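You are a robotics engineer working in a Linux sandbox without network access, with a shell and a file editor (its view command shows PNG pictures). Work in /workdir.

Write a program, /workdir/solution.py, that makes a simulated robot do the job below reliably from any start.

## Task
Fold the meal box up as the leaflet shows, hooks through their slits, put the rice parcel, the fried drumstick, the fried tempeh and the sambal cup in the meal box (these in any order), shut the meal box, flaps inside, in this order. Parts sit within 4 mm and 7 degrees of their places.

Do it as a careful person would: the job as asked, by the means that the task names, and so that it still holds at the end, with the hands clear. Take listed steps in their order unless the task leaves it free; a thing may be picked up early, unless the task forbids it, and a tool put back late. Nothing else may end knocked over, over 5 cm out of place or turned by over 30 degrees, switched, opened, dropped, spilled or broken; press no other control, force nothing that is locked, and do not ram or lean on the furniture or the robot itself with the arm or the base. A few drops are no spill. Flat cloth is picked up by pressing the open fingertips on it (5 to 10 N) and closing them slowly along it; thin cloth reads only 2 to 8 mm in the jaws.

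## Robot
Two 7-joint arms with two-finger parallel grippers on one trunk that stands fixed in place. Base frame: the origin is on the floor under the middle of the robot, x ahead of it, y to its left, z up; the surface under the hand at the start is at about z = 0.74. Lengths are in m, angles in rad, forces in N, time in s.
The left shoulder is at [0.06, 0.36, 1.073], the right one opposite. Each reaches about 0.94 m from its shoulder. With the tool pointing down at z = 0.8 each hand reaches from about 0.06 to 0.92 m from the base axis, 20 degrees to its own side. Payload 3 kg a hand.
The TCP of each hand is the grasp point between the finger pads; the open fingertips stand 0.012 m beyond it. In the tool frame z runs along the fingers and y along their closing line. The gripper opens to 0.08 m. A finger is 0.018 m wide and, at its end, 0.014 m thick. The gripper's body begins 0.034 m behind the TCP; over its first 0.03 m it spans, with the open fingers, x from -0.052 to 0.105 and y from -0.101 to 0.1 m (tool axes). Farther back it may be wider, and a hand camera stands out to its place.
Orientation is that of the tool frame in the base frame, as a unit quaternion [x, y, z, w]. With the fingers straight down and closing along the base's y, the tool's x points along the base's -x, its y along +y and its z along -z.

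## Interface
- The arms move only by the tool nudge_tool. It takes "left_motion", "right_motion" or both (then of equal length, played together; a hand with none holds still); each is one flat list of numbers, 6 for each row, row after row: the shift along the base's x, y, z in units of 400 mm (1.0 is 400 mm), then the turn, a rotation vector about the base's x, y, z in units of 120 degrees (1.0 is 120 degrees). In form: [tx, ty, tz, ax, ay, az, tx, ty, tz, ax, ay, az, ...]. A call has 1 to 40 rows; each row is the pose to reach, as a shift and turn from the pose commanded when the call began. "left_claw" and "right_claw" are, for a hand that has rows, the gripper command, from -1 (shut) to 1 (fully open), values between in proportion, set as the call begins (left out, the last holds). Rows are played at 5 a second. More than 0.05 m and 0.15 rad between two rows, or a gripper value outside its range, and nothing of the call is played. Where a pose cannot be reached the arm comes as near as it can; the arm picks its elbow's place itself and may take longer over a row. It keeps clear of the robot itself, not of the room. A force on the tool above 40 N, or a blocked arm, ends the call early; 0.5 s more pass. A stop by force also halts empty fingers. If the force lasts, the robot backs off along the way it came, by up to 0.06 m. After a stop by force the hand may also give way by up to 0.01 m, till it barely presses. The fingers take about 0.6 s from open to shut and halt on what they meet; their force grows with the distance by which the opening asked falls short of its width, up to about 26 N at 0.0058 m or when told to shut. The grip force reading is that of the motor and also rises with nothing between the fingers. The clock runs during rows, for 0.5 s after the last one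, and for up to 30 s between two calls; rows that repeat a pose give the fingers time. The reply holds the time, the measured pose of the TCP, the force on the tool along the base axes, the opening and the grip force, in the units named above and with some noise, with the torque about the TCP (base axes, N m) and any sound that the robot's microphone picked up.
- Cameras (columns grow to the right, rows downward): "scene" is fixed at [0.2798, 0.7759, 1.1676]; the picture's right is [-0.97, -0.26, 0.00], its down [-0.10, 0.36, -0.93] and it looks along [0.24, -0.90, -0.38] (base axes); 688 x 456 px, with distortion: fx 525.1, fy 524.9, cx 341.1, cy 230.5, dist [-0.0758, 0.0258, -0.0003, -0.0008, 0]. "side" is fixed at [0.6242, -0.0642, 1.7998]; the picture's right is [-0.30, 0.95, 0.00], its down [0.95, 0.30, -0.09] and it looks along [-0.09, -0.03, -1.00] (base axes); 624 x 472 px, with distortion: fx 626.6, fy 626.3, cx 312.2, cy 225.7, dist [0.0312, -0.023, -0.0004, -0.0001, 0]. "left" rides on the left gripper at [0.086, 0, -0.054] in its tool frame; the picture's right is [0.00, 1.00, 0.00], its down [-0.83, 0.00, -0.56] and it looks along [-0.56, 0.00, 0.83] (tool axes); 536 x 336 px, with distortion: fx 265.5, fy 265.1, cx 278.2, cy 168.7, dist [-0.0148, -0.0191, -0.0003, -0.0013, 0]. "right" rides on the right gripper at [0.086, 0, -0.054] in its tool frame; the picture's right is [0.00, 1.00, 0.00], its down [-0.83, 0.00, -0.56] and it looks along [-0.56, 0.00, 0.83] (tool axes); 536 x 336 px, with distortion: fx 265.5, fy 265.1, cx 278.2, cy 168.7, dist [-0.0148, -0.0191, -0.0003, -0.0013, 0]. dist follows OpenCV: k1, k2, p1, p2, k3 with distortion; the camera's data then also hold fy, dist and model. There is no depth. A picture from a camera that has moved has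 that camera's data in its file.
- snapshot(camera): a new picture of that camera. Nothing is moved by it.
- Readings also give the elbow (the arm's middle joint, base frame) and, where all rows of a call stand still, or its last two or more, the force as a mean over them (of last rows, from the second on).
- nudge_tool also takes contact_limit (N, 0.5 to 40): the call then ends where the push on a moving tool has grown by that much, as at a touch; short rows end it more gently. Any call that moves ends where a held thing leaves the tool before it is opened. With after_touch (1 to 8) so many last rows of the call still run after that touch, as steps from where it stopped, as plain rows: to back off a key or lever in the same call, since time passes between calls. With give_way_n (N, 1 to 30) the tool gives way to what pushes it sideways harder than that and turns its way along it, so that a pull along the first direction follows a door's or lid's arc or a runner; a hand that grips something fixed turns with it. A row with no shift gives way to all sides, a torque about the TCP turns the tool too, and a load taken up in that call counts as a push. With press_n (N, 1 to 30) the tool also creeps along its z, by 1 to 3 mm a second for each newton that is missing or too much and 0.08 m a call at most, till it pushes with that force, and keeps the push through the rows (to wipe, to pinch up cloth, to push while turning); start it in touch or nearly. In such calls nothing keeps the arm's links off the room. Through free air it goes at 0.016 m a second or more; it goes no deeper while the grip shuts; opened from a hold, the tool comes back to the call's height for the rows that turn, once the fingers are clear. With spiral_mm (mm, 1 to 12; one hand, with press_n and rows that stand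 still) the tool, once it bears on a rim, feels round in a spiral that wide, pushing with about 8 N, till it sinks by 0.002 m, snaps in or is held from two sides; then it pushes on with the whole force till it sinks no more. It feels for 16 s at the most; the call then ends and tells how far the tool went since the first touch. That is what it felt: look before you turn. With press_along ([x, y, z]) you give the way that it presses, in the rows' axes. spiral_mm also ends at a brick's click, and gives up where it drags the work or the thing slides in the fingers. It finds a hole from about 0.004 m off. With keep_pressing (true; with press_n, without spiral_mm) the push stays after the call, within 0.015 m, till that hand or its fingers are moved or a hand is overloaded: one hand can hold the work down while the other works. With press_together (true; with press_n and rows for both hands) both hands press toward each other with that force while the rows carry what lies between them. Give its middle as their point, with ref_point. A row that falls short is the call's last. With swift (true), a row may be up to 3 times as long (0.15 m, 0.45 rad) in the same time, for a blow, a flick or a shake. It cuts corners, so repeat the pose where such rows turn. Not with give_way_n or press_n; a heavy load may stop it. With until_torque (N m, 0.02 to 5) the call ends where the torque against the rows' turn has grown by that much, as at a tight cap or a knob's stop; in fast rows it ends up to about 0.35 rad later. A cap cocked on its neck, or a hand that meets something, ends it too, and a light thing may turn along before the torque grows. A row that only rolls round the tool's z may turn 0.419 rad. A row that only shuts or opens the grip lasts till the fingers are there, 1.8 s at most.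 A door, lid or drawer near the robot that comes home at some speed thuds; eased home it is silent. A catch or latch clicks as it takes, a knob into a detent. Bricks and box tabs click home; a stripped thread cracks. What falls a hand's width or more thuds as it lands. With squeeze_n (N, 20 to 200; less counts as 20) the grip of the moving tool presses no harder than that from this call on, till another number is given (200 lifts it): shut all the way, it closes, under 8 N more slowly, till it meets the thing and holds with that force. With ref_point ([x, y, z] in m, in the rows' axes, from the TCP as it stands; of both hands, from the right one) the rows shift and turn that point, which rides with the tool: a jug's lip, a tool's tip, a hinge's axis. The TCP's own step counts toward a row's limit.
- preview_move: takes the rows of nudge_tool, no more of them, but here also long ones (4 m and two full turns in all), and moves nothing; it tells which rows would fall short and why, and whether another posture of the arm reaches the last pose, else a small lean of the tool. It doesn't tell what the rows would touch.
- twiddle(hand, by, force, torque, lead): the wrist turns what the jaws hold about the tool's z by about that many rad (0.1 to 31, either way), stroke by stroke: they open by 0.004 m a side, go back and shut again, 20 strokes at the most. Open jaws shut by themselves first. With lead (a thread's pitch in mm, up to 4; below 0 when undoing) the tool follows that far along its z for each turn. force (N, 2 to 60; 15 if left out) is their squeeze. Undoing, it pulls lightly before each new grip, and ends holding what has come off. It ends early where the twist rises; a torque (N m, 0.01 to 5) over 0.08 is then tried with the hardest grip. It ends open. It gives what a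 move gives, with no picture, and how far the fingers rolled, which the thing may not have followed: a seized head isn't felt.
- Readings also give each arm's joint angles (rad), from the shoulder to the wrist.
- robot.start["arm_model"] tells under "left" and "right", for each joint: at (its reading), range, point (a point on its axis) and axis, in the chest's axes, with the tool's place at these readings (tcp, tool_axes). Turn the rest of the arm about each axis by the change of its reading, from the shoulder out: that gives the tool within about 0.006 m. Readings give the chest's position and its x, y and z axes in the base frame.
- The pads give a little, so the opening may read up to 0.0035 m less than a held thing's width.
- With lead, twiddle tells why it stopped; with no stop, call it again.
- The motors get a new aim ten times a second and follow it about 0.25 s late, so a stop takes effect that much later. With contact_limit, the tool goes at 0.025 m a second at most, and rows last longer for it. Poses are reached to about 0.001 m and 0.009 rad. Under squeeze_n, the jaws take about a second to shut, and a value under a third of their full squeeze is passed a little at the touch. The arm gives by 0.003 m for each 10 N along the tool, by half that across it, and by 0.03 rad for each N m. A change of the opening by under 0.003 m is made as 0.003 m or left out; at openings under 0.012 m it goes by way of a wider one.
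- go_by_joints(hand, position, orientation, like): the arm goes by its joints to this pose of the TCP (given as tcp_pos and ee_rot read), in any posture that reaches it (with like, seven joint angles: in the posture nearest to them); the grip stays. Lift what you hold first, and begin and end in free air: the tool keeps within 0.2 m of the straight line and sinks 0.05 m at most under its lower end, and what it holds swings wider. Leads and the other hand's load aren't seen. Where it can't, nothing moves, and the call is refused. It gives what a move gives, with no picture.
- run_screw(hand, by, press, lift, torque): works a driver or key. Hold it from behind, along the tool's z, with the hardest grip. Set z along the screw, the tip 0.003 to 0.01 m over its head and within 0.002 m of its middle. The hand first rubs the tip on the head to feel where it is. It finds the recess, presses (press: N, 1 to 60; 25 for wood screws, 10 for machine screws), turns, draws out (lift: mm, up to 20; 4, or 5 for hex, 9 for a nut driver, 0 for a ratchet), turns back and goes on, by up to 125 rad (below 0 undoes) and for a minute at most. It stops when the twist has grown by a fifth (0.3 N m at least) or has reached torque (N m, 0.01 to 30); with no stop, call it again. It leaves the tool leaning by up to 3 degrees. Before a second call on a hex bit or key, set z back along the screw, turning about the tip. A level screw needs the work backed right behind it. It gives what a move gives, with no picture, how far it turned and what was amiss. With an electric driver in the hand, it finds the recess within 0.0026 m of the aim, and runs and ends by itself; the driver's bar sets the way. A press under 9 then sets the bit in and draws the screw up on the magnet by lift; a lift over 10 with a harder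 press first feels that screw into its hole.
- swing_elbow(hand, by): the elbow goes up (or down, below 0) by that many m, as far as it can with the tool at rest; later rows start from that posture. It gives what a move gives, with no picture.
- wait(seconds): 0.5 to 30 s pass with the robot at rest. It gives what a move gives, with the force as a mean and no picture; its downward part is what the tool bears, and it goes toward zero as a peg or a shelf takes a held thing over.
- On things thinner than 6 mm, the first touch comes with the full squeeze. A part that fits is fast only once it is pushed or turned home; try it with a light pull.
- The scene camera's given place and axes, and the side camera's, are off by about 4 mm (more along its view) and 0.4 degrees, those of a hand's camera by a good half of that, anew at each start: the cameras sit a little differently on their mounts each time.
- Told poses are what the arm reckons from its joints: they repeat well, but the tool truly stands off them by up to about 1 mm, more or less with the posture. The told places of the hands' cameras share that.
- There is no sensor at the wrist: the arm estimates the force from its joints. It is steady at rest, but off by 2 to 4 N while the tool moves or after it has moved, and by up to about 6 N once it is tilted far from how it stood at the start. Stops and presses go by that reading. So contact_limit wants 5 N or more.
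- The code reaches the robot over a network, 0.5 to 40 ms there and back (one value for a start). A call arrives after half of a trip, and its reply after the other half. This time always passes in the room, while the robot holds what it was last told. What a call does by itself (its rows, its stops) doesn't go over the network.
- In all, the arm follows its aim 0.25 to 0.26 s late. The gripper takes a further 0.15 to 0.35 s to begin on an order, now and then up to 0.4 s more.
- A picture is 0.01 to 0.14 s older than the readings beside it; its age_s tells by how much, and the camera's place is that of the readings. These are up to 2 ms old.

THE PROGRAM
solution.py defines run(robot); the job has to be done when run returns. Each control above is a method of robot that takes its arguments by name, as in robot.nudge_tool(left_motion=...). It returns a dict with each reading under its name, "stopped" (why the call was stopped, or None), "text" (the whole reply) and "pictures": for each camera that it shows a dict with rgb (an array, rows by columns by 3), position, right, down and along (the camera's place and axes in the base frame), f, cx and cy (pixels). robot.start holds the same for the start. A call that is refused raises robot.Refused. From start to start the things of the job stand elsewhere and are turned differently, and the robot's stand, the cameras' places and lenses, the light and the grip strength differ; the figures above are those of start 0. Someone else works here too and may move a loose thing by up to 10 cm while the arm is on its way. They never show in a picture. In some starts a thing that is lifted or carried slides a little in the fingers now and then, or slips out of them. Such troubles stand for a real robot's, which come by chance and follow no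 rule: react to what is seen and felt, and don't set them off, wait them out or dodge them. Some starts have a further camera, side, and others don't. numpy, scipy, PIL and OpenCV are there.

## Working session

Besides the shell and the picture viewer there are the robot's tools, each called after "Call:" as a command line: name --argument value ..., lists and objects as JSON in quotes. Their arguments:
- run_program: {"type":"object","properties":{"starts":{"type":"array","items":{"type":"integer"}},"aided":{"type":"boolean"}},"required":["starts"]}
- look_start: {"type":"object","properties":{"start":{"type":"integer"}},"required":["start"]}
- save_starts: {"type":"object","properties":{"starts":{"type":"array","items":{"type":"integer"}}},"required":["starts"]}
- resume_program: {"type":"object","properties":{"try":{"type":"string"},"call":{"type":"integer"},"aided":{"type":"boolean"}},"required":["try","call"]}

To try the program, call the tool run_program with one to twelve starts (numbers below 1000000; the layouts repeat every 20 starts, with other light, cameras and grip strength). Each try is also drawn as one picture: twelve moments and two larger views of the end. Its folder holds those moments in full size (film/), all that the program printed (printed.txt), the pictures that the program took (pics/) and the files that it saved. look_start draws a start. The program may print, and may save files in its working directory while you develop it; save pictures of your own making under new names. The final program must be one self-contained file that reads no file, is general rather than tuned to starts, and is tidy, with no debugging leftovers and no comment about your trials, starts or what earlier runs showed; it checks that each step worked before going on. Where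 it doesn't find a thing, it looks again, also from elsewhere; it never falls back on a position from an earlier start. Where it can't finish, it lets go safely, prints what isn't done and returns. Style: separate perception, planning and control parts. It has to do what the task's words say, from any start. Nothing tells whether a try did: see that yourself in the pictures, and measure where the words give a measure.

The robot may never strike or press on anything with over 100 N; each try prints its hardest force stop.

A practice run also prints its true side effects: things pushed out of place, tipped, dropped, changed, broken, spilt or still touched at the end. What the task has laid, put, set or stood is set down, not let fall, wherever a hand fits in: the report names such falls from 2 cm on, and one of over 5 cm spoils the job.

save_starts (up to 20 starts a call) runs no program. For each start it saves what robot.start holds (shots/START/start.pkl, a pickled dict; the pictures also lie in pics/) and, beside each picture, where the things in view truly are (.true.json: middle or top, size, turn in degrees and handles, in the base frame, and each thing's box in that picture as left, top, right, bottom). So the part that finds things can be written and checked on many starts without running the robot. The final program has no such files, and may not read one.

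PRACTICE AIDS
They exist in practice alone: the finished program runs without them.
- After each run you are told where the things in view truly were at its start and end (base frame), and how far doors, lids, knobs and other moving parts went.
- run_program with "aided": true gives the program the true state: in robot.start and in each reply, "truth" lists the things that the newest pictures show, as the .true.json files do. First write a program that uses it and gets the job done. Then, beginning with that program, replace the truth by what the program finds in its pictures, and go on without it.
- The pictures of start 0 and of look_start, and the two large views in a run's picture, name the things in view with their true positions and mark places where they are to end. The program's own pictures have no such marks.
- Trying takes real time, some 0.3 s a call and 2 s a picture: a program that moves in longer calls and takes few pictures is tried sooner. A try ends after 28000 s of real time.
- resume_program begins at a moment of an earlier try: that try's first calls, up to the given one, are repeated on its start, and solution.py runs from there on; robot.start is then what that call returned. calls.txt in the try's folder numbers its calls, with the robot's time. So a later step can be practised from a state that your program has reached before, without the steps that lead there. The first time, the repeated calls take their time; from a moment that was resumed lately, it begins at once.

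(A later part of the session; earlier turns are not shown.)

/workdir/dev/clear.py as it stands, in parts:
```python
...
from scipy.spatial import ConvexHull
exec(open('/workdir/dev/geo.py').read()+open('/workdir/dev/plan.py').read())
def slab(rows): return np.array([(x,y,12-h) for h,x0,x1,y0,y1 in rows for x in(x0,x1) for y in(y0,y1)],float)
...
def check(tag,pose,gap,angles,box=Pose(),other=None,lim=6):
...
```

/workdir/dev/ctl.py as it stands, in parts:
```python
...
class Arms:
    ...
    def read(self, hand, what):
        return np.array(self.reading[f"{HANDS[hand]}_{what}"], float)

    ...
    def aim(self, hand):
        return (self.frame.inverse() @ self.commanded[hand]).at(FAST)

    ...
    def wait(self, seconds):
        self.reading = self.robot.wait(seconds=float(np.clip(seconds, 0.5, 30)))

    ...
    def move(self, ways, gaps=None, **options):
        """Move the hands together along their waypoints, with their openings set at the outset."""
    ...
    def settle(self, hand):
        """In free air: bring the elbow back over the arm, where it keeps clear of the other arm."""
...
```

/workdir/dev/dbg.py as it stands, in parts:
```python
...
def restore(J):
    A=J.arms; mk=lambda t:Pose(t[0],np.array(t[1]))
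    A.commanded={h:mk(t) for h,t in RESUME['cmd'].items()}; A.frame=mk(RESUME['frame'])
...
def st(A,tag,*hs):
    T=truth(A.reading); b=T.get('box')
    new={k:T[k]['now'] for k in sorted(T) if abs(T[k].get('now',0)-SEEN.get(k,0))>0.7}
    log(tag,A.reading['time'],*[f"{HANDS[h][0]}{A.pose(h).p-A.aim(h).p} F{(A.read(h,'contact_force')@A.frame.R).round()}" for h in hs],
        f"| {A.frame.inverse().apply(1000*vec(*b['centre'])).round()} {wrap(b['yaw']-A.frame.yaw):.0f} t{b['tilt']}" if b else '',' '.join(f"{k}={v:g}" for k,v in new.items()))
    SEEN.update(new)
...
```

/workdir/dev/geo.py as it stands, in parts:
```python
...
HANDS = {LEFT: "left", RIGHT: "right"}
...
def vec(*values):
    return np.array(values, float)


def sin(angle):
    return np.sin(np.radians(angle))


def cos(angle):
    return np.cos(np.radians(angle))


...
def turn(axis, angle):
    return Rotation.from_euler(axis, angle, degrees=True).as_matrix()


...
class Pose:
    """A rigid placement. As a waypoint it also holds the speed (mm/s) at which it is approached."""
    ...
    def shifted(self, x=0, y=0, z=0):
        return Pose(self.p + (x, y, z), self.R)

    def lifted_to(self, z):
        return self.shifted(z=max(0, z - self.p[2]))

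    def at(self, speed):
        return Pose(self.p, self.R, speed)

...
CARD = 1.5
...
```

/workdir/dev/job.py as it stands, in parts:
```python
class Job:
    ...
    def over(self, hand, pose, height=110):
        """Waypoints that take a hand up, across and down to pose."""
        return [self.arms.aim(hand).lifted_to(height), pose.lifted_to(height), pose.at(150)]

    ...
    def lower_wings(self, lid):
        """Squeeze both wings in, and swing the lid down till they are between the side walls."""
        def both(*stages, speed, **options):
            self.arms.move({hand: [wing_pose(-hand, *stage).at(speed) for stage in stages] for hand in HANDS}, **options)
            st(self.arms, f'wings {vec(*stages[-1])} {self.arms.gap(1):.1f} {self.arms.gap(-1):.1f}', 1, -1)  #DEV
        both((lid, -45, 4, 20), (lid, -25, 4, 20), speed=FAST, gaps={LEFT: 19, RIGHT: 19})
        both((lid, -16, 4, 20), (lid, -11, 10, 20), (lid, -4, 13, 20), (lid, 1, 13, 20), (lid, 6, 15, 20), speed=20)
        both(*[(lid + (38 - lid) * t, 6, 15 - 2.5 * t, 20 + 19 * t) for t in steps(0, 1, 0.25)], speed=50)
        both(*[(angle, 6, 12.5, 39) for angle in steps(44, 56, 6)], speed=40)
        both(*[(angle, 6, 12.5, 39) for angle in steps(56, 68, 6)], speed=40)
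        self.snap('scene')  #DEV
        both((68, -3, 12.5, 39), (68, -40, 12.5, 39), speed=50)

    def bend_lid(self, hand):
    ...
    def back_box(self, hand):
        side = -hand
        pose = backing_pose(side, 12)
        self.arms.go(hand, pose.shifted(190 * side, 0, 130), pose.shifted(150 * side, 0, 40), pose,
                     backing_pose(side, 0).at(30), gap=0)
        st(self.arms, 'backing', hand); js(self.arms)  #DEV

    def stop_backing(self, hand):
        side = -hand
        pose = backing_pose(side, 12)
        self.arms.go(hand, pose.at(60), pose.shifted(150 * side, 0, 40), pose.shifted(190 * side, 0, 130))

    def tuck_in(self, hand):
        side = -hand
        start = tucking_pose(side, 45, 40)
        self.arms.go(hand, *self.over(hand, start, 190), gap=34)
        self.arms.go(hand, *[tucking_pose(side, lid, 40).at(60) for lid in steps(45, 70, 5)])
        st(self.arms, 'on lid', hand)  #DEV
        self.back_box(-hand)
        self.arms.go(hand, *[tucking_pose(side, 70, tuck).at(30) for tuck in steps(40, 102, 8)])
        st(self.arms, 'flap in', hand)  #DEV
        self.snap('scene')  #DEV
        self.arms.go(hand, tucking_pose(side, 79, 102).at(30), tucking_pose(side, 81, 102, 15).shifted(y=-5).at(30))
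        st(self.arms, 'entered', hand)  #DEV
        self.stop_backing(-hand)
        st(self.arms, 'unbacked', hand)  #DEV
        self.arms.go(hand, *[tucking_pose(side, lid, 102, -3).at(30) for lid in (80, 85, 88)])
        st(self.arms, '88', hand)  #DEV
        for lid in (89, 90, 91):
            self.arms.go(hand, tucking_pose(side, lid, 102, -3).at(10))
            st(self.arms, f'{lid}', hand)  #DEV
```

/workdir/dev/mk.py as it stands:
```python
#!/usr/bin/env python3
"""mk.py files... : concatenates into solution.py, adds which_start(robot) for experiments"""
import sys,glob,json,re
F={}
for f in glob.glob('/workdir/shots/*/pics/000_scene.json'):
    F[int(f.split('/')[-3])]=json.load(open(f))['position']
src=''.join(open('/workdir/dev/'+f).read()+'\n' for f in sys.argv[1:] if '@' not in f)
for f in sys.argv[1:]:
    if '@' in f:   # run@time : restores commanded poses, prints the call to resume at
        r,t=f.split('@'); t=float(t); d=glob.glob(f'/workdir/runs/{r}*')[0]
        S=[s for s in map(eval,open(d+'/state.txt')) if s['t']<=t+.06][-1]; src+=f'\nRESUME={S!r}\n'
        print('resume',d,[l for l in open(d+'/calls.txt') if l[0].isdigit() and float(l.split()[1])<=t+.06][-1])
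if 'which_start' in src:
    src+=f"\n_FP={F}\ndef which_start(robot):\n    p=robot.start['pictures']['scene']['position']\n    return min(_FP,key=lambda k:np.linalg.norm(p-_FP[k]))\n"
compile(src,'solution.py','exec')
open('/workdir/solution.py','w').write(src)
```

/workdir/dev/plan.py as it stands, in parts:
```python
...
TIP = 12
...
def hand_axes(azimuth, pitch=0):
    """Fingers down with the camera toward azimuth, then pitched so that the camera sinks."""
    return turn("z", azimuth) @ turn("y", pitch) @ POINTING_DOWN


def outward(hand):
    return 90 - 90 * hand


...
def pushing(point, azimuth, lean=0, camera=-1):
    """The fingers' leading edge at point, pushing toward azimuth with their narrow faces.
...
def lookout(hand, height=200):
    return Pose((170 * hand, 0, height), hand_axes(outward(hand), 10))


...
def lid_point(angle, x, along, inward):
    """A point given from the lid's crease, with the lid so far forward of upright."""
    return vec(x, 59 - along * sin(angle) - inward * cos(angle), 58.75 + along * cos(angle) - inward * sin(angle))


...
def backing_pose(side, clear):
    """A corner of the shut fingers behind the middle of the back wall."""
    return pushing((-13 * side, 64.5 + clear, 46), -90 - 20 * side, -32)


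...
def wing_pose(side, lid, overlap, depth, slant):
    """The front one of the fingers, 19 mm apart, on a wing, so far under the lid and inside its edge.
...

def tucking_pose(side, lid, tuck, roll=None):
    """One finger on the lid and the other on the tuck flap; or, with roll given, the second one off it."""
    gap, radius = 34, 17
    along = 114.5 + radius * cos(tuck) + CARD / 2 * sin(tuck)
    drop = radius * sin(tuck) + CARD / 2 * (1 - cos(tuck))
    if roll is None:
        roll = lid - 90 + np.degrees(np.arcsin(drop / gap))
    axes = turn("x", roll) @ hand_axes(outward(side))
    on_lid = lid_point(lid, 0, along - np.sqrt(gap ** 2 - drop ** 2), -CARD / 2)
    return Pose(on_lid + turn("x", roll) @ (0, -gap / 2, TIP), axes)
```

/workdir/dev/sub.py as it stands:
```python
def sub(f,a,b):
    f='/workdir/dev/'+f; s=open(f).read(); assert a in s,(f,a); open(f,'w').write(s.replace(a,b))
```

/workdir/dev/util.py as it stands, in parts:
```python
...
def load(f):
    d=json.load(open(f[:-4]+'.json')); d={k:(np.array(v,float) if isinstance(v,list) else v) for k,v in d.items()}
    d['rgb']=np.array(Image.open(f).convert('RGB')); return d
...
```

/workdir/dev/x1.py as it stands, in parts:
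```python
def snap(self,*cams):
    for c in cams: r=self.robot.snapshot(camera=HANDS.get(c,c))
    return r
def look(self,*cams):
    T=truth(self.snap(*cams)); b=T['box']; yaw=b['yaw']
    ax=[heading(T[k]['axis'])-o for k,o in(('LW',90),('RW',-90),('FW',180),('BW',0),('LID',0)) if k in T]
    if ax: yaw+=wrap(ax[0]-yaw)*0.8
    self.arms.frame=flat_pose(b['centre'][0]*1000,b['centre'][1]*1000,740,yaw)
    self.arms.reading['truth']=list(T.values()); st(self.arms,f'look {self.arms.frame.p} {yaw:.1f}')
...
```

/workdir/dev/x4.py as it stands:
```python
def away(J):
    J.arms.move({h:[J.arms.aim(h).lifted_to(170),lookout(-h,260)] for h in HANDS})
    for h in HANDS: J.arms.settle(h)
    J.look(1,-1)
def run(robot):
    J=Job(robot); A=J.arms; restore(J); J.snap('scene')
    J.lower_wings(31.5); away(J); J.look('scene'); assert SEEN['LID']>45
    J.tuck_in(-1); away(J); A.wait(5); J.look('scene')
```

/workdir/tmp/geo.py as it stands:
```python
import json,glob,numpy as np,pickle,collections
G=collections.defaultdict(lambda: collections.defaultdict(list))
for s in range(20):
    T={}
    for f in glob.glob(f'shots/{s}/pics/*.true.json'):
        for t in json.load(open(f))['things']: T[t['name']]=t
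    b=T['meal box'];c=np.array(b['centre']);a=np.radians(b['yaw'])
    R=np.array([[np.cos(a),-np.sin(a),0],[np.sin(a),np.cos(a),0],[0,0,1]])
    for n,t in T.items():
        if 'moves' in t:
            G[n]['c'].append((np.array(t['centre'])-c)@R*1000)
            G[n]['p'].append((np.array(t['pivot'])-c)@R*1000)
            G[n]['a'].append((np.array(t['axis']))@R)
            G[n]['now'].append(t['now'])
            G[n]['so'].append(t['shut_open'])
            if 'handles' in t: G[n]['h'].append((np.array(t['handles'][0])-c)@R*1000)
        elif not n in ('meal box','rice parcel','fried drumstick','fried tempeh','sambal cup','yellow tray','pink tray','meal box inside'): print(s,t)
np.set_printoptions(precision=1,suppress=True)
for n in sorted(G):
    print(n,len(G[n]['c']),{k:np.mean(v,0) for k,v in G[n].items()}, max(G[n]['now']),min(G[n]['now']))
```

View /workdir/tmp/a.png

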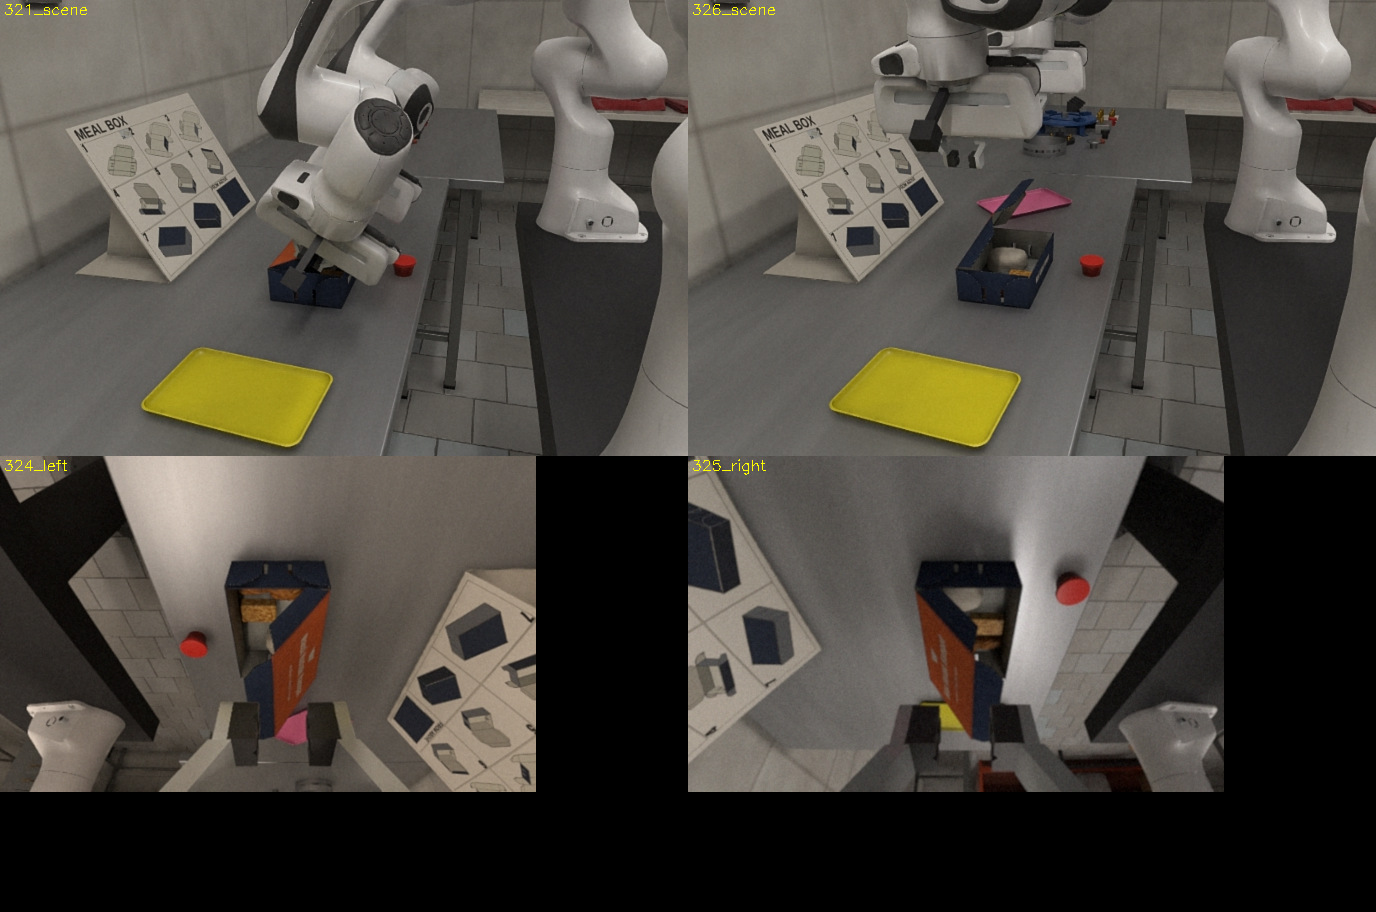

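```bash
cd /workdir
python3 - <<'E'
import re
exec(open('/workdir/dev/sub.py').read())
s=open('/workdir/dev/plan.py').read()
s=s[:s.index('def tucking_pose')]+'''def tucking_pose(side, lid, y, z):
    """The fingers 60 mm apart, the front one's inner edge at (y, z) and the rear one on the lid."""
    gap = 60
    crease = lid_point(lid, 0, 0, -CARD / 2)
    under_lid = (vec(0, y, z) - crease) @ (0, -cos(lid), -sin(lid))
    roll = turn("x", lid - 90 + np.degrees(np.arcsin(under_lid / gap)))
    return Pose((0, y, z), roll) @ Pose((0, gap / 2, TIP), hand_axes(outward(side)))
'''
open('/workdir/dev/plan.py','w').write(s)
E
cat > tmp/c3.py <<'E'
exec(open('/workdir/dev/clear.py').read())
def ang(lid,tuck,wing=92):
    a={('wall',e):90 for e in(-1,1)}; a['wall',1]=89
    for s in(1,-1):
        a['side',s]=90; a['wing',s]=wing
        for e in(1,-1): a['tab',s,e]=90; a['hook',s,e]=90
    a['lid']=lid+1; a['tuck']=tuck; return a
for lid in (68,70):
  for t in (35,50,70,90,100,105,110):
    print(lid,t,lid_point(lid,0,114.5+28*cos(t)+.75*sin(t),28*sin(t)-.75*cos(t)).round(1))
def roll(p): return np.degrees(np.arcsin(p.R[1,2]))
for lid,t,y,z in((68,35,-88,86),(68,35,-75,87),(69,70,-66,71),(69,102,-51,65),(80,97,-52,63),(88,90,-58,63)):
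    p=tucking_pose(1,lid,y,z)
    check(f'{lid,t,y,z} roll {roll(p):.0f}',p,60,ang(lid,t),other=(wing_pose(-1,68,6,12.5,39),19) if t==35 else (backing_pose(-1,0),0),lim=10)
check('back',backing_pose(-1,0),0,ang(68,35),other=(tucking_pose(1,68,-88,86),60),lim=10)
E
python3 tmp/c3.py; python3 -c "
import json
for t in json.load(open('/workdir/shots/0/pics/000_scene.true.json'))['things']: print(t)" | cut -c1-420
```

```text
68 35 [  0.  -74.6  96.1]
68 50 [  0.  -72.2  89.2]
68 70 [  0.  -66.5  81.3]
68 90 [  0.  -58.3  76. ]
68 100 [  0.  -53.7  74.4]
68 105 [  0.  -51.3  73.9]
68 110 [  0.  -48.9  73.7]
70 35 [  0.  -75.8  91.4]
70 50 [  0.  -73.2  84.6]
70 70 [  0.  -67.2  76.9]
70 90 [  0.  -58.9  71.9]
70 100 [  0.  -54.2  70.5]
70 105 [  0.  -51.8  70.1]
70 110 [  0.  -49.3  69.9]
(68, 35, -88, 86) roll 9 tip-1-lid 0.3; bulge-OTHERbulge 13.0
(68, 35, -75, 87) roll 2 tip1-tuck 0.2; fin1-tuck 7.8; tip-1-lid 0.0; bulge-OTHERbulge 11.9
(69, 70, -66, 71) roll 14 tip1-tuck 0.8; fin1-tuck 6.3; tip-1-lid -0.1
(69, 102, -51, 65) roll 14 tip1-('wall', -1) 3.6; tip1-tuck -0.3; fin1-tuck 2.8; tip-1-lid -0.1; palm-OTHERbulge 5.3
(80, 97, -52, 63) roll 5 tip1-('wall', -1) 2.9; tip1-lid -1.0; tip1-tuck -2.8; fin1-lid 1.5; fin1-tuck 1.5; tip-1-lid 0.0; palm-OTHERpalm 12.6; palm-OTHERbulge -12.1
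(88, 90, -58, 63) roll -1 tip1-('wall', -1) 3.5; tip1-lid 1.8; tip1-tuck 1.8; tip-1-lid 0.0; palm-OTHERpalm 6.3; palm-OTHERbulge -19.1
back tip1-('wall', 1) 2.9; tip1-lid 8.2; fin1-('wall', 1) 8.0; fin1-lid 7.9; tip-1-('wall', 1) 0.3; tip-1-lid 4.9; fin-1-('wall', 1) 5.8; fin-1-lid 5.7; cam-z 41
{'name': 'meal box', 'centre': [0.578, -0.067, 0.741], 'size': [0.176, 0.116, 0.002], 'yaw': 86.0, 'tilt': 0, 'foot_top_z': [0.74, 0.741], 'box': [251, 237, 344, 284]}
{'name': 'rice parcel', 'centre': [0.559, -0.395, 0.76], 'size': [0.056, 0.075, 0.032], 'yaw': 132.0, 'tilt': 0, 'foot_top_z': [0.744, 0.776], 'box': [334, 187, 366, 206]}
{'name': 'meal box inside', 'top': [0.578, -0.067, 0.741], 'size': [0.151, 0.103], 'yaw': 86.0}
{'name': 'fried drumstick', 'centre': [0.51, 0.307, 0.759], 'size': [0.042, 0.103, 0.03], 'yaw': 94.0, 'tilt': 0, 'foot_top_z': [0.744, 0.774], 'box': [214, 366, 296, 401]}
{'name': 'fried tempeh', 'centre': [0.601, 0.321, 0.753], 'size': [0.05, 0.034, 0.018], 'yaw': 80.0, 'tilt': 0, 'foot_top_z': [0.744, 0.762], 'box': [158, 359, 206, 399]}
{'name': 'sambal cup', 'centre': [0.626, -0.327, 0.757], 'size': [0.043, 0.043, 0.026], 'yaw': 136.0, 'tilt': 0, 'foot_top_z': [0.744, 0.77], 'box': [307, 196, 325, 211]}
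{'name': 'yellow tray', 'centre': [0.536, 0.32, 0.746], 'size': [0.13, 0.2, 0.012], 'yaw': 86.0, 'tilt': 0, 'foot_top_z': [0.74, 0.752], 'box': [132, 345, 323, 447]}
{'name': 'meal box back left hook', 'centre': [0.493, -0.196, 0.741], 'moves': 'turns', 'axis': [-1.0, 0.07, 0.0], 'pivot': [0.493, -0.191, 0.741], 'now': 0.0, 'shut_open': [90.0, 0.0]}
{'name': 'meal box back right hook', 'centre': [0.511, 0.073, 0.741], 'moves': 'turns', 'axis': [1.0, -0.07, 0.0], 'pivot': [0.511, 0.068, 0.741], 'now': 0.0, 'shut_open': [90.0, 0.0], 'box': [306, 296, 318, 301]}
{'name': 'meal box back left corner tab', 'centre': [0.486, -0.169, 0.741], 'moves': 'turns', 'axis': [-1.0, 0.07, 0.0], 'pivot': [0.485, -0.151, 0.741], 'now': 0.0, 'shut_open': [90.0, 0.0], 'box': [346, 236, 373, 247]}
{'name': 'meal box left lid wing', 'centre': [0.399, -0.15, 0.741], 'handles': [[0.399, -0.153, 0.741]], 'moves': 'turns', 'axis': [-1.0, 0.07, 0.0], 'pivot': [0.4, -0.14, 0.741], 'now': 0.0, 'shut_open': [90.0, 0.0], 'box': [373, 245, 427, 255]}
{'name': 'meal box back right corner tab', 'centre': [0.5, 0.048, 0.741], 'moves': 'turns', 'axis': [1.0, -0.07, 0.0], 'pivot': [0.497, 0.029, 0.741], 'now': 0.0, 'shut_open': [90.0, 0.0], 'box': [305, 285, 342, 299]}
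{'name': 'meal box left wall', 'centre': [0.57, -0.184, 0.741], 'handles': [[0.569, -0.203, 0.741]], 'moves': 'turns', 'axis': [-1.0, 0.07, 0.0], 'pivot': [0.572, -0.155, 0.741], 'now': 0.0, 'shut_open': [90.0, 0.0], 'box': [291, 227, 352, 244]}
{'name': 'meal box right wall', 'centre': [0.586, 0.05, 0.741], 'handles': [[0.588, 0.07, 0.741]], 'moves': 'turns', 'axis': [1.0, -0.07, 0.0], 'pivot': [0.584, 0.021, 0.741], 'now': 0.0, 'shut_open': [90.0, 0.0], 'box': [236, 274, 312, 301]}
{'name': 'meal box right lid wing', 'centre': [0.412, 0.04, 0.741], 'handles': [[0.412, 0.044, 0.741]], 'moves': 'turns', 'axis': [1.0, -0.07, 0.0], 'pivot': [0.412, 0.031, 0.741], 'now': 0.0, 'shut_open': [90.0, 0.0], 'box': [346, 288, 409, 303]}
{'name': 'pink tray', 'centre': [0.587, -0.366, 0.746], 'size': [0.13, 0.2, 0.012], 'yaw': 136.0, 'tilt': 0, 'foot_top_z': [0.74, 0.752], 'box': [289, 192, 384, 220]}
```

```bash
cd /workdir && python3 - <<'E'
exec(open('/workdir/dev/sub.py').read())
sub('plan.py','''    return Pose((0, y, z), roll) @ Pose((0, gap / 2, TIP), hand_axes(outward(side)))''','''    return Pose((8 * side, y, z), roll) @ pushing((0, gap / 2, 0), outward(-side), -18)''')
sub('plan.py','''    return pushing((-13 * side, 64.5 + clear, 46), -90 - 20 * side, -32)''','''    return pushing((18 * side, 60.5 + clear, 46), -90 - 4 * side, -32)''')
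E
sed -i 's/(80,97,-52,63),(88,90,-58,63)/(75,100,-52,63),(79,97,-54,63),(79,90,-62,63),(88,90,-62,63)/' tmp/c3.py; python3 tmp/c3.py
```

```text
68 35 [  0.  -74.6  96.1]
68 50 [  0.  -72.2  89.2]
68 70 [  0.  -66.5  81.3]
68 90 [  0.  -58.3  76. ]
68 100 [  0.  -53.7  74.4]
68 105 [  0.  -51.3  73.9]
68 110 [  0.  -48.9  73.7]
70 35 [  0.  -75.8  91.4]
70 50 [  0.  -73.2  84.6]
70 70 [  0.  -67.2  76.9]
70 90 [  0.  -58.9  71.9]
70 100 [  0.  -54.2  70.5]
70 105 [  0.  -51.8  70.1]
70 110 [  0.  -49.3  69.9]
(68, 35, -88, 86) roll 8 tip-1-lid -2.8; fin-1-lid 5.8
(68, 35, -75, 87) roll 2 tip1-tuck 0.2; fin1-tuck 1.6; tip-1-lid -2.8; fin-1-lid 6.7
(69, 70, -66, 71) roll 13 tip1-('wall', -1) 6.0; tip1-tuck 0.8; fin1-tuck 2.3; tip-1-lid -2.7; fin-1-lid 5.8; palm-tuck 9.9
(69, 102, -51, 65) roll 13 tip1-('wall', -1) -1.5; tip1-tuck -0.3; fin1-tuck 1.2; tip-1-lid -2.7; fin-1-lid 5.8; palm-lid 1.8; palm-tuck 1.6
(75, 100, -52, 63) roll 10 tip1-('wall', -1) -2.6; tip1-lid 5.4; tip1-tuck -3.2; fin1-lid 4.1; fin1-tuck 0.4; tip-1-lid -2.8; fin-1-lid 6.8; palm-lid 8.9; palm-tuck 8.7
(79, 97, -54, 63) roll 6 tip1-('wall', -1) -2.1; tip1-lid 1.9; tip1-tuck -1.8; fin1-lid 1.9; fin1-tuck 0.8; tip-1-lid -3.1; fin-1-lid 7.1
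(79, 90, -62, 63) roll 8 tip1-('wall', -1) 2.1; tip1-tuck 1.7; fin1-tuck 5.8; tip-1-lid -3.3; fin-1-lid 7.1
(88, 90, -62, 63) roll -1 tip1-('wall', -1) 3.3; tip1-lid 5.8; tip1-tuck 5.7; fin1-lid 8.3; fin1-tuck 8.3; tip-1-lid -4.3; fin-1-lid 8.6
back tip1-('wall', 1) 1.1; tip1-lid 6.8; fin1-('wall', 1) 7.0; fin1-lid 7.0; tip-1-('wall', 1) 0.2; tip-1-lid 6.1; fin-1-('wall', 1) 6.5; fin-1-lid 6.5; cam-z 41
```

```bash
cd /workdir && python3 - <<'E'
exec(open('/workdir/dev/sub.py').read())
sub('plan.py','''Pose((8 * side, y, z), roll) @ pushing((0, gap / 2, 0), outward(-side), -18)''','''Pose((18 * side, y, z), roll) @ pushing((0, gap / 2, 0), outward(side), 10, 1)''')
sub('plan.py','''pushing((18 * side, 60.5 + clear, 46), -90 - 4 * side, -32)''','''pushing((20 * side, 60 + clear, 46), -90, -32)''')
E
sed -i 's/(69,102,-51,65),(75,100,-52,63),(79,97,-54,63)/(69,102,-51,62),(75,102,-52,62),(79,100,-54,62)/;s/lim=10/lim=12/g' tmp/c3.py; python3 tmp/c3.py | tail -9
```

```text
(68, 35, -88, 86) roll 8 tip-1-lid 0.3; fin-1-lid 10.2
(68, 35, -75, 87) roll 2 tip1-tuck 0.2; fin1-tuck 6.2; tip-1-lid 0.0; fin-1-lid 10.8
(69, 70, -66, 71) roll 13 tip1-('wall', -1) 11.2; tip1-tuck 0.8; fin1-tuck 5.7; tip-1-lid -0.1; fin-1-lid 9.8
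(69, 102, -51, 62) roll 17 tip1-('wall', -1) 0.3; tip1-tuck 1.0; fin1-tuck 2.8; tip-1-lid 0.3; fin-1-lid 8.9; palm-lid 7.0; palm-tuck 7.0; palm-OTHERbulge 15.3
(75, 102, -52, 62) roll 11 tip1-('wall', -1) 1.0; tip1-lid 4.7; tip1-tuck -1.1; fin1-lid 4.7; fin1-tuck 2.3; tip-1-lid -0.0; fin-1-lid 10.7; palm-OTHERbulge 5.4
(79, 100, -54, 62) roll 7 tip1-('wall', -1) 1.6; tip1-lid 2.3; tip1-tuck -0.4; fin1-lid 2.3; fin1-tuck 2.0; tip-1-lid 0.2; fin-1-lid 12.0; palm-OTHERbulge 2.9
(79, 90, -62, 63) roll 8 tip1-('wall', -1) 3.7; tip1-lid 10.3; tip1-tuck 3.4; fin1-lid 10.3; fin1-tuck 7.6; tip-1-lid 0.2; fin-1-lid 11.9; palm-OTHERbulge 7.3
(88, 90, -62, 63) roll -1 tip1-('wall', -1) 3.3; tip1-lid 5.8; tip1-tuck 5.8; tip-1-lid 0.0; palm-OTHERpalm 15.4; palm-OTHERbulge 2.4
back tip1-('wall', 1) 0.7; tip1-lid 6.8; fin1-('wall', 1) 7.0; fin1-lid 7.0; tip-1-('wall', 1) 0.7; tip-1-lid 6.8; fin-1-('wall', 1) 7.0; fin-1-lid 7.0; cam-z 41
```

```bash
cd /workdir && python3 - <<'E'
exec(open('/workdir/dev/sub.py').read())
sub('plan.py','Pose((18 * side, y, z), roll)','Pose((23 * side, y, z), roll)')
sub('plan.py','pushing((20 * side, 60 + clear, 46)','pushing((25 * side, 60 + clear, 46)')
sub('job.py','''        both((68, -3, 12.5, 39), (68, -40, 12.5, 39), speed=50)
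''','''
    def leave_wing(self, hand):
        self.arms.go(hand, *[wing_pose(-hand, 68, overlap, 12.5, 39).at(50) for overlap in (-3, -40)])
        st(self.arms, 'left wing', hand)  #DEV
''')
s=open('/workdir/dev/job.py').read()
s=s[:s.index('    def tuck_in')]+'''    def tuck_in(self, hand):
        def go(*stages, speed=30):
            self.arms.go(hand, *[tucking_pose(-hand, *stage).at(speed) for stage in stages])
            st(self.arms, f'tuck {stages[-1]}', hand, -hand)  #DEV
        self.leave_wing(hand)
        start = tucking_pose(-hand, 68, -90, 87)
        self.arms.go(hand, *self.over(hand, start.shifted(z=8), 150), start.at(40), gap=60)
        st(self.arms, 'on lid', hand)  #DEV
        self.leave_wing(-hand)
        self.back_box(-hand)
        go((68, -74, 87), (68, -71, 80))
        go((68, -64.5, 72.5), (68, -56, 67), (68, -49, 65.5))
        self.snap('scene', hand)  #DEV
        go((73, -50.5, 64), (77, -53, 63.5), (79, -54, 63))
        go((80, -64, 63))
        self.stop_backing(-hand)
        go((85, -64, 63))
        go((88, -64, 63))
        go((90, -64, 62), speed=10)
        go((91, -64, 61), speed=10)
'''
open('/workdir/dev/job.py','w').write(s)
open('/workdir/dev/x4.py','w').write('''def away(J):
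    J.arms.move({h:[J.arms.aim(h).lifted_to(170),lookout(-h,260)] for h in HANDS})
    for h in HANDS: J.arms.settle(h)
    J.look(1,-1)
def run(robot):
    J=Job(robot); A=J.arms; restore(J); J.snap('scene')
    J.tuck_in(-1); away(J); A.wait(5); J.look('scene')
''')
E
python3 dev/mk.py geo.py dbg.py plan.py ctl.py job.py x1.py x4.py 033@466.1
```

```text
resume /workdir/runs/033_start0 272 466.1 s snapshot
```

Call:
resume_program --try "033_start0" --call 272 --aided true

```text
start 0: the program crashed; ended at 484 s after 12 calls; force stops 0; side effects: meal box lid is still touched; meal box flap is still touched; picture: runs/034_start0/film.png
truly, at the start (base frame, m): meal box middle [0.578, -0.067, 0.741], turned 86.0 degrees; rice parcel middle [0.559, -0.395, 0.76], turned 132.0 degrees; meal box inside top [0.578, -0.067, 0.741], turned 86.0 degrees; fried drumstick middle [0.51, 0.307, 0.759], turned 94.0 degrees; fried tempeh middle [0.601, 0.321, 0.753], turned 80.0 degrees; sambal cup middle [0.626, -0.327, 0.757], turned 136.0 degrees; yellow tray middle [0.536, 0.32, 0.746], turned 86.0 degrees; meal box back left hook middle [0.493, -0.196, 0.741], turned to 0.0 degrees (shut 90.0, open 0.0); meal box back right hook middle [0.511, 0.073, 0.741], turned to 0.0 degrees (shut 90.0, open 0.0); meal box back left corner tab middle [0.486, -0.169, 0.741], turned to 0.0 degrees (shut 90.0, open 0.0); meal box left lid wing middle [0.399, -0.15, 0.741], turned to 0.0 degrees (shut 90.0, open 0.0); meal box back right corner tab middle [0.5, 0.048, 0.741], turned to 0.0 degrees (shut 90.0, open 0.0); meal box left wall middle [0.57, -0.184, 0.741], turned to 0.0 degrees (shut 90.0, open 0.0); meal box right wall middle [0.586, 0.05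, 0.741], turned to 0.0 degrees (shut 90.0, open 0.0); meal box right lid wing middle [0.412, 0.04, 0.741], turned to 0.0 degrees (shut 90.0, open 0.0); pink tray middle [0.587, -0.366, 0.746], turned 136.0 degrees
truly, at the end (base frame, m): meal box middle [0.513, -0.01, 0.741], turned -96.0 degrees; rice parcel middle [0.516, -0.066, 0.757], turned 87.0 degrees; meal box inside top [0.513, -0.01, 0.741], turned -96.0 degrees; fried drumstick middle [0.52, 0.038, 0.756], turned -98.0 degrees; fried tempeh middle [0.486, 0.0, 0.75], turned 169.0 degrees; sambal cup middle [0.382, -0.053, 0.753], turned 89.0 degrees; meal box lid middle [0.517, -0.011, 0.812], turned to 78.1 degrees (shut 90.0, open 0.0); meal box tuck flap middle [0.452, -0.004, 0.835], turned to -34.2 degrees (shut 90.0, open 0.0); meal box back wall middle [0.571, -0.016, 0.769], turned to 88.2 degrees (shut 90.0, open 0.0); meal box back left corner tab middle [0.562, 0.076, 0.768], turned to 87.9 degrees (shut 90.0, open 0.0); meal box front wall middle [0.454, -0.004, 0.769], turned to 88.3 degrees (shut 90.0, open 0.0); meal box back left hook middle [0.54, 0.074, 0.76], turned to 88.3 degrees (shut 90.0, open 0.0); meal box left lid wing middle [0.525, 0.083, 0.807], turned to 31.9 degrees (shut 90.0, open 0.0); meal box left wall middle [0.521, 0.077, 0.77], turned to 90.6 degrees (shut 90.0, open 0.0); meal box right lid wing middle [0.507, -0.105, 0.807], turned to 27.6 degrees (shut 90.0, open 0.0); meal box front right corner tab middle [0.463, -0.096, 0.768], turned to 89.9 degrees (shut 90.0, open 0.0)
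truly, parts that move: meal box back left hook turns from 90 (shut) to 0 (open) degrees: 0 at the start, 0 to 88.4 on the way, 88.3 at the end; meal box back right hook turns from 90 (shut) to 0 (open) degrees: 0 at the start, 0 to 0 on the way, 0 at the end; meal box back left corner tab turns from 90 (shut) to 0 (open) degrees: 0 at the start, 0 to 88 on the way, 87.9 at the end; meal box left lid wing turns from 90 (shut) to 0 (open) degrees: 0 at the start, 0 to 111.4 on the way, 31.9 at the end; meal box back right corner tab turns from 90 (shut) to 0 (open) degrees: 0 at the start, 0 to 88.2 on the way, 88.1 at the end; meal box left wall turns from 90 (shut) to 0 (open) degrees: 0 at the start, 0 to 91.2 on the way, 90.6 at the end; meal box right wall turns from 90 (shut) to 0 (open) degrees: 0 at the start, 0 to 89.6 on the way, 89.6 at the end; meal box right lid wing turns from 90 (shut) to 0 (open) degrees: 0 at the start, 0 to 114.2 on the way, 27.6 at the end
Traceback (most recent call last):
  File "solution.py", line 718, in run
    J.tuck_in(-1); away(J); A.wait(5); J.look('scene')
    ~~~~~~~~~^^^^
  File "solution.py", line 664, in tuck_in
    go((80, -64, 63))
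    ~~^^^^^^^^^^^^^^^
  File "solution.py", line 652, in go
    self.arms.go(hand, *[tucking_pose(-hand, *stage).at(speed) for stage in stages])
    ~~~~~~~~~~~~^^^^^^^^^^^^^^^^^^^^^^^^^^^^^^^^^^^^^^^^^^^^^^^^^^^^^^^^^^^^^^^^^^^^
  File "solution.py", line 345, in go
    self.move({hand: way}, {} if gap is None else {hand: gap}, **options)
    ~~~~~~~~~^^^^^^^^^^^^^^^^^^^^^^^^^^^^^^^^^^^^^^^^^^^^^^^^^^^^^^^^^^^^
  File "solution.py", line 355, in move
    self.play({hand: path[first:first + 40] for hand, path in paths.items()}, gaps, options)
    ~~~~~~~~~^^^^^^^^^^^^^^^^^^^^^^^^^^^^^^^^^^^^^^^^^^^^^^^^^^^^^^^^^^^^^^^^^^^^^^^^^^^^^^^
  File "solution.py", line 375, in play
    raise Setback(f"a move was stopped: {self.reading['stopped']}")
<run_path>.Setback: a move was stopped: stopped in row 2 (right hand): the held thing left the tool; the commanded pose is now the measured one
```

```bash
cd /workdir && dev/L
```

```text
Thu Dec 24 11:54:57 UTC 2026
== /workdir/runs/034_start0
left wing 468.7 r[-0.  -0.2 -0.4] F[ 1. -2. -1.] | [ 4. -6.  1.] 2 t0 BLT=87.9 BRT=88.1 FLT=87.9 FRT=90 LID=63.3 LW=91 LWG=90.3 RW=89.6 RWG=86.3 TF=34.5
on lid 471.4 r[-0.1  0.7  0.2] F[-1.  0.  3.] | [ 16. -46.   1.] -9 t0 BW=89.1 FW=88.6 LID=49.6 LWG=84.3 RWG=64.9 TF=49.7
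left wing 472.9 l[ 0.2 -0.1 -0.1] F[ 1. -1. -0.] | [ 16. -47.   1.] -9 t0 
backing 478.0 l[ 0.3 -0.2  0.6] F[-1.  0. -1.] | [ 16. -47.   1.] -8 t0 LWG=80.8
[([0.607, 0.93, -0.178, 1.356, 0.394, 1.401, -2.843], [0.3162, 0.2002, 1.1971]), ([1.267, 0.356, -0.466, 2.396, 0.709, 0.258, -1.417], [0.1489, -0.1999, 1.344])]
tuck (68, -71, 80) 480.0 r[-0.3  0.2  2.1] F[ 0. -2.  4.] l[-0.1 -0.2  0.3] F[-1.  0. -2.] | [ 14. -35.   9.] -8 t8 LID=61.6 LWG=58.3 RWG=53.9 TF=46.2
tuck (68, -49, 65.5) 481.9 r[-0.4 -0.6  5. ] F[ 2. -8. 12.] l[-1.1  1.5  0.6] F[-1.  4. -3.] | [14. -9.  6.] -7 t5 BW=88.2 LID=65.7 LWG=54.4 RWG=49.6
tuck (79, -54, 63) 483.0 r[-0.8 -0.6  9.3] F[  5. -11.  20.] l[-1.2  2.4  0.6] F[-2.  6. -5.] | [14. -9.  7.] -7 t6 BLH=88.3 LID=72 LWG=44.3 RWG=39.3 TF=16.6
   !! stopped in row 2 (right hand): the held thing left the tool; the commanded pose is now the measured one
```

View /workdir/runs/034_start0/film.png

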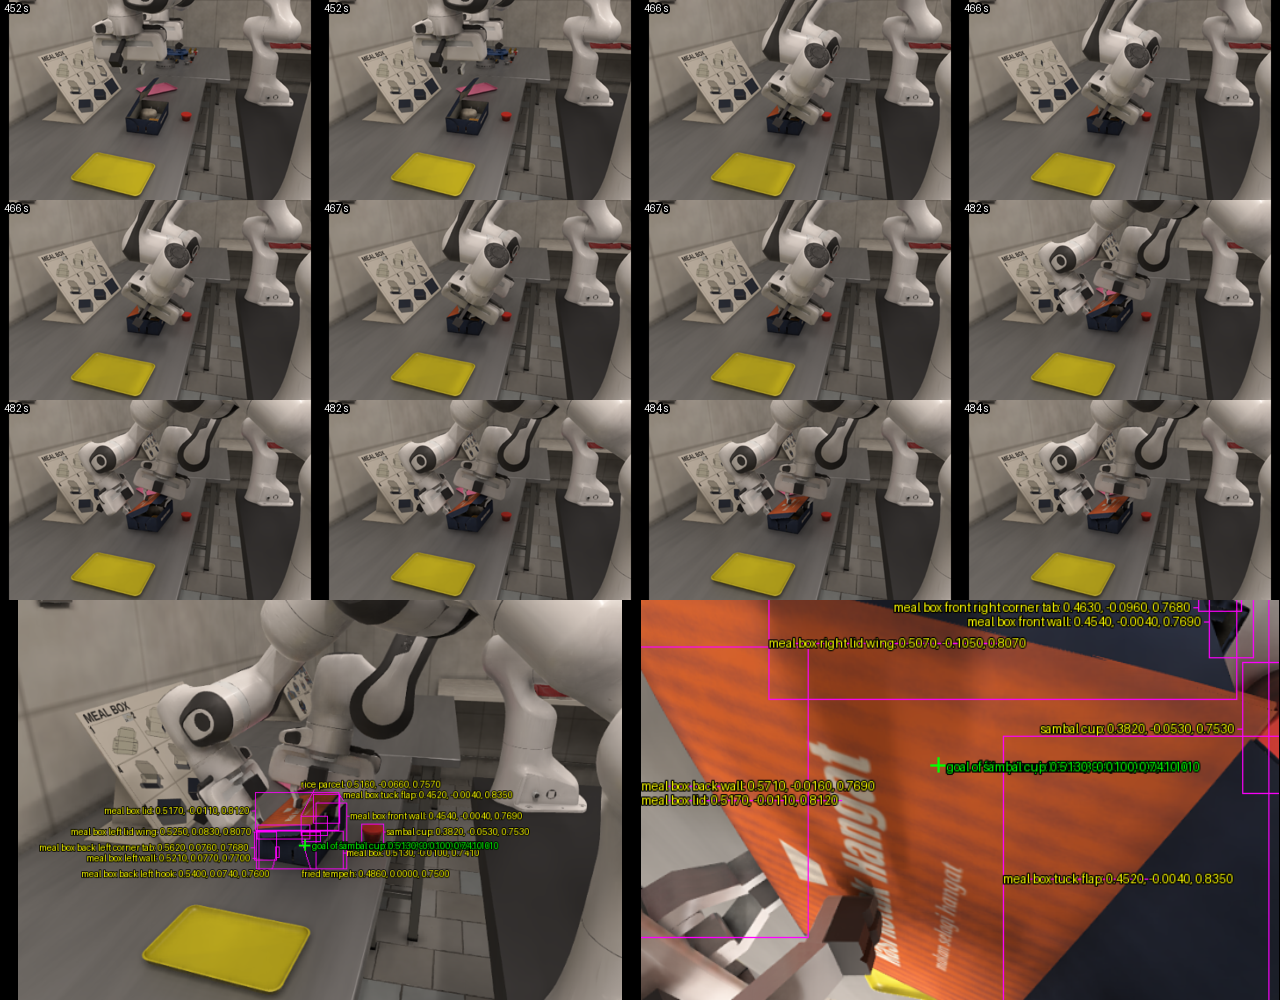

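```bash
cd /workdir && tail -14 runs/034_start0/calls.txt; cat runs/034_start0/joints.txt | head -3; ls runs/034_start0/film
```

```text
271 466.1 s nudge_tool
272 466.1 s snapshot
273 467.2 s wait
274 467.2 s snapshot
275 468.7 s nudge_tool
276 471.4 s nudge_tool
277 472.9 s nudge_tool
278 478.0 s nudge_tool
279 480.0 s nudge_tool
280 481.9 s nudge_tool
281 481.9 s snapshot
282 481.9 s snapshot
283 483.0 s nudge_tool
284 484.3 s nudge_tool
468.7 [0.651, 0.358, -0.054, 2.285, 2.548, 0.169, -3.592] [0.212, 0.2501, 1.3398] [0.955, 0.342, -0.407, 2.391, 2.332, 0.305, -3.362] [0.189, -0.2341, 1.345]
471.4 [0.651, 0.36, -0.054, 2.285, 2.546, 0.171, -3.588] [0.212, 0.2491, 1.3398] [1.269, 0.356, -0.466, 2.395, 0.71, 0.257, -1.419] [0.149, -0.2002, 1.343]
472.9 [0.764, 0.314, -0.241, 2.393, 2.396, 0.265, -3.471] [0.1989, 0.254, 1.349] [1.269, 0.356, -0.466, 2.395, 0.71, 0.258, -1.419] [0.1489, -0.1999, 1.344]
00_452s.png
01_452s.png
02_466s.png
03_466s.png
04_466s.png
05_467s.png
06_467s.png
07_482s.png
08_482s.png
09_482s.png
10_484s.png
11_484s.png
```

```bash
cd /workdir && cat > dev/x5.py <<'E'
def run(robot):
    J=Job(robot); A=J.arms; restore(J); st(A,'0',1)
    for k in range(3): A.wait(.5); st(A,'w',1)
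    hand=-1; start = tucking_pose(-hand, 68, -90, 87)
    A.go(hand,A.aim(hand).lifted_to(150),gap=60); st(A,'up',hand)
    A.go(hand,start.lifted_to(150)); st(A,'over',hand)
    for z in (20,12,6,0): A.go(hand,start.shifted(z=z).at(40)); st(A,f'z{z}',hand)
    for k in range(3): A.wait(.5); st(A,'w',1)
E
python3 dev/mk.py geo.py dbg.py plan.py ctl.py job.py x1.py x5.py 034@468.7
```

```text
resume /workdir/runs/034_start0 275 468.7 s nudge_tool
```

Call:
resume_program --try "034_start0" --call 275 --aided true

```text
start 0: the program crashed; ended at 477 s after 7 calls; force stops 1, the hardest at 44 N; side effects: meal box lid is still touched; meal box left wing is still touched; picture: runs/035_start0/film.png
truly, at the start (base frame, m): meal box middle [0.578, -0.067, 0.741], turned 86.0 degrees; rice parcel middle [0.559, -0.395, 0.76], turned 132.0 degrees; meal box inside top [0.578, -0.067, 0.741], turned 86.0 degrees; fried drumstick middle [0.51, 0.307, 0.759], turned 94.0 degrees; fried tempeh middle [0.601, 0.321, 0.753], turned 80.0 degrees; sambal cup middle [0.626, -0.327, 0.757], turned 136.0 degrees; yellow tray middle [0.536, 0.32, 0.746], turned 86.0 degrees; meal box back left hook middle [0.493, -0.196, 0.741], turned to 0.0 degrees (shut 90.0, open 0.0); meal box back right hook middle [0.511, 0.073, 0.741], turned to 0.0 degrees (shut 90.0, open 0.0); meal box back left corner tab middle [0.486, -0.169, 0.741], turned to 0.0 degrees (shut 90.0, open 0.0); meal box left lid wing middle [0.399, -0.15, 0.741], turned to 0.0 degrees (shut 90.0, open 0.0); meal box back right corner tab middle [0.5, 0.048, 0.741], turned to 0.0 degrees (shut 90.0, open 0.0); meal box left wall middle [0.57, -0.184, 0.741], turned to 0.0 degrees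 (shut 90.0, open 0.0); meal box right wall middle [0.586, 0.05, 0.741], turned to 0.0 degrees (shut 90.0, open 0.0); meal box right lid wing middle [0.412, 0.04, 0.741], turned to 0.0 degrees (shut 90.0, open 0.0); pink tray middle [0.587, -0.366, 0.746], turned 136.0 degrees
truly, at the end (base frame, m): meal box middle [0.514, -0.002, 0.741], turned -88.0 degrees; rice parcel middle [0.534, -0.048, 0.757], turned 101.0 degrees; meal box inside top [0.514, -0.002, 0.741], turned -88.0 degrees; fried drumstick middle [0.506, 0.054, 0.756], turned -82.0 degrees; fried tempeh middle [0.486, 0.008, 0.75], turned -177.0 degrees; sambal cup middle [0.382, -0.053, 0.753], turned 89.0 degrees; meal box tuck flap middle [0.474, -0.004, 0.876], turned to 35.1 degrees (shut 90.0, open 0.0); meal box left lid wing middle [0.521, 0.085, 0.829], turned to 83.1 degrees (shut 90.0, open 0.0); meal box left wall middle [0.511, 0.086, 0.77], turned to 89.8 degrees (shut 90.0, open 0.0); meal box front left corner tab middle [0.47, 0.087, 0.768], turned to 87.9 degrees (shut 90.0, open 0.0); meal box front left hook middle [0.492, 0.084, 0.76], turned to 87.6 degrees (shut 90.0, open 0.0); meal box back left hook middle [0.529, 0.085, 0.759], turned to 88.4 degrees (shut 90.0, open 0.0); meal box back left corner tab middle [0.551, 0.09, 0.768], turned to 87.9 degrees (shut 90.0, open 0.0); meal box lid middle [0.531, -0.002, 0.836], turned to 49.5 degrees (shut 90.0, open 0.0); meal box front wall middle [0.456, -0.005, 0.769], turned to 88.5 degrees (shut 90.0, open 0.0); meal box right lid wing middle [0.529, -0.092, 0.829], turned to 64.9 degrees (shut 90.0, open 0.0)
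truly, parts that move: meal box back left hook turns from 90 (shut) to 0 (open) degrees: 0 at the start, 0 to 88.4 on the way, 88.4 at the end; meal box back right hook turns from 90 (shut) to 0 (open) degrees: 0 at the start, 0 to 87.8 on the way, 87.8 at the end; meal box back left corner tab turns from 90 (shut) to 0 (open) degrees: 0 at the start, 0 to 87.9 on the way, 87.9 at the end; meal box left lid wing turns from 90 (shut) to 0 (open) degrees: 0 at the start, 0 to 107.9 on the way, 83.1 at the end; meal box back right corner tab turns from 90 (shut) to 0 (open) degrees: 0 at the start, 0 to 88.1 on the way, 88.1 at the end; meal box left wall turns from 90 (shut) to 0 (open) degrees: 0 at the start, 0 to 91.2 on the way, 89.8 at the end; meal box right wall turns from 90 (shut) to 0 (open) degrees: 0 at the start, 0 to 89.6 on the way, 89.6 at the end; meal box right lid wing turns from 90 (shut) to 0 (open) degrees: 0 at the start, 0 to 114.1 on the way, 64.9 at the end
Traceback (most recent call last):
  File "solution.py", line 718, in run
    for z in (20,12,6,0): A.go(hand,start.shifted(z=z).at(40)); st(A,f'z{z}',hand)
                          ~~~~^^^^^^^^^^^^^^^^^^^^^^^^^^^^^^^^
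  File "solution.py", line 345, in go
    self.move({hand: way}, {} if gap is None else {hand: gap}, **options)
    ~~~~~~~~~^^^^^^^^^^^^^^^^^^^^^^^^^^^^^^^^^^^^^^^^^^^^^^^^^^^^^^^^^^^^
  File "solution.py", line 355, in move
    self.play({hand: path[first:first + 40] for hand, path in paths.items()}, gaps, options)
    ~~~~~~~~~^^^^^^^^^^^^^^^^^^^^^^^^^^^^^^^^^^^^^^^^^^^^^^^^^^^^^^^^^^^^^^^^^^^^^^^^^^^^^^^
  File "solution.py", line 375, in play
    raise Setback(f"a move was stopped: {self.reading['stopped']}")
<run_path>.Setback: a move was stopped: stopped in row 4 (right hand): the force on the tool passed its limit at 44 N (the readings are from after the stop); the commanded pose is now the measured one
```

```bash
cd /workdir && dev/L
```

```text
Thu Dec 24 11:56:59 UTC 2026
== /workdir/runs/035_start0
0 469.7 l[-0.6  0.6  0.6] F[-1. -0.  1.] | [ 4. -6.  1.] 3 t0 BLH=88.4 BLT=87.9 BRH=87.8 BRT=88.1 FLH=87.6 FLT=87.9 FRT=90 LW=91 LWG=90.2 RW=89.6 RWG=86.3
w 470.8 l[-0.6  0.6  0.6] F[-1. -0.  1.] | [ 4. -6.  1.] 3 t0 
w 471.8 l[-0.6  0.6  0.6] F[-1. -1.  1.] | [ 4. -6.  1.] 3 t0 
w 472.8 l[-0.6  0.6  0.6] F[-1. -0.  1.] | [ 4. -6.  1.] 3 t0 
up 474.2 r[ 0.3  0.4 -0.3] F[ 2. -3. -1.] | [ 4. -6.  1.] 3 t0 FW=88.6 LID=63.3 TF=34.5
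over 475.8 r[-0.   0.8 -0.8] F[ 2. -0. -1.] | [ 6. -6.  1.] 3 t0 BW=89.1 LID=46.2 LWG=87.3 RWG=66.4
   !! stopped in row 4 (right hand): the force on the tool passed its limit at 44 N (the readings are from after the stop); the commanded pose is now the me
```

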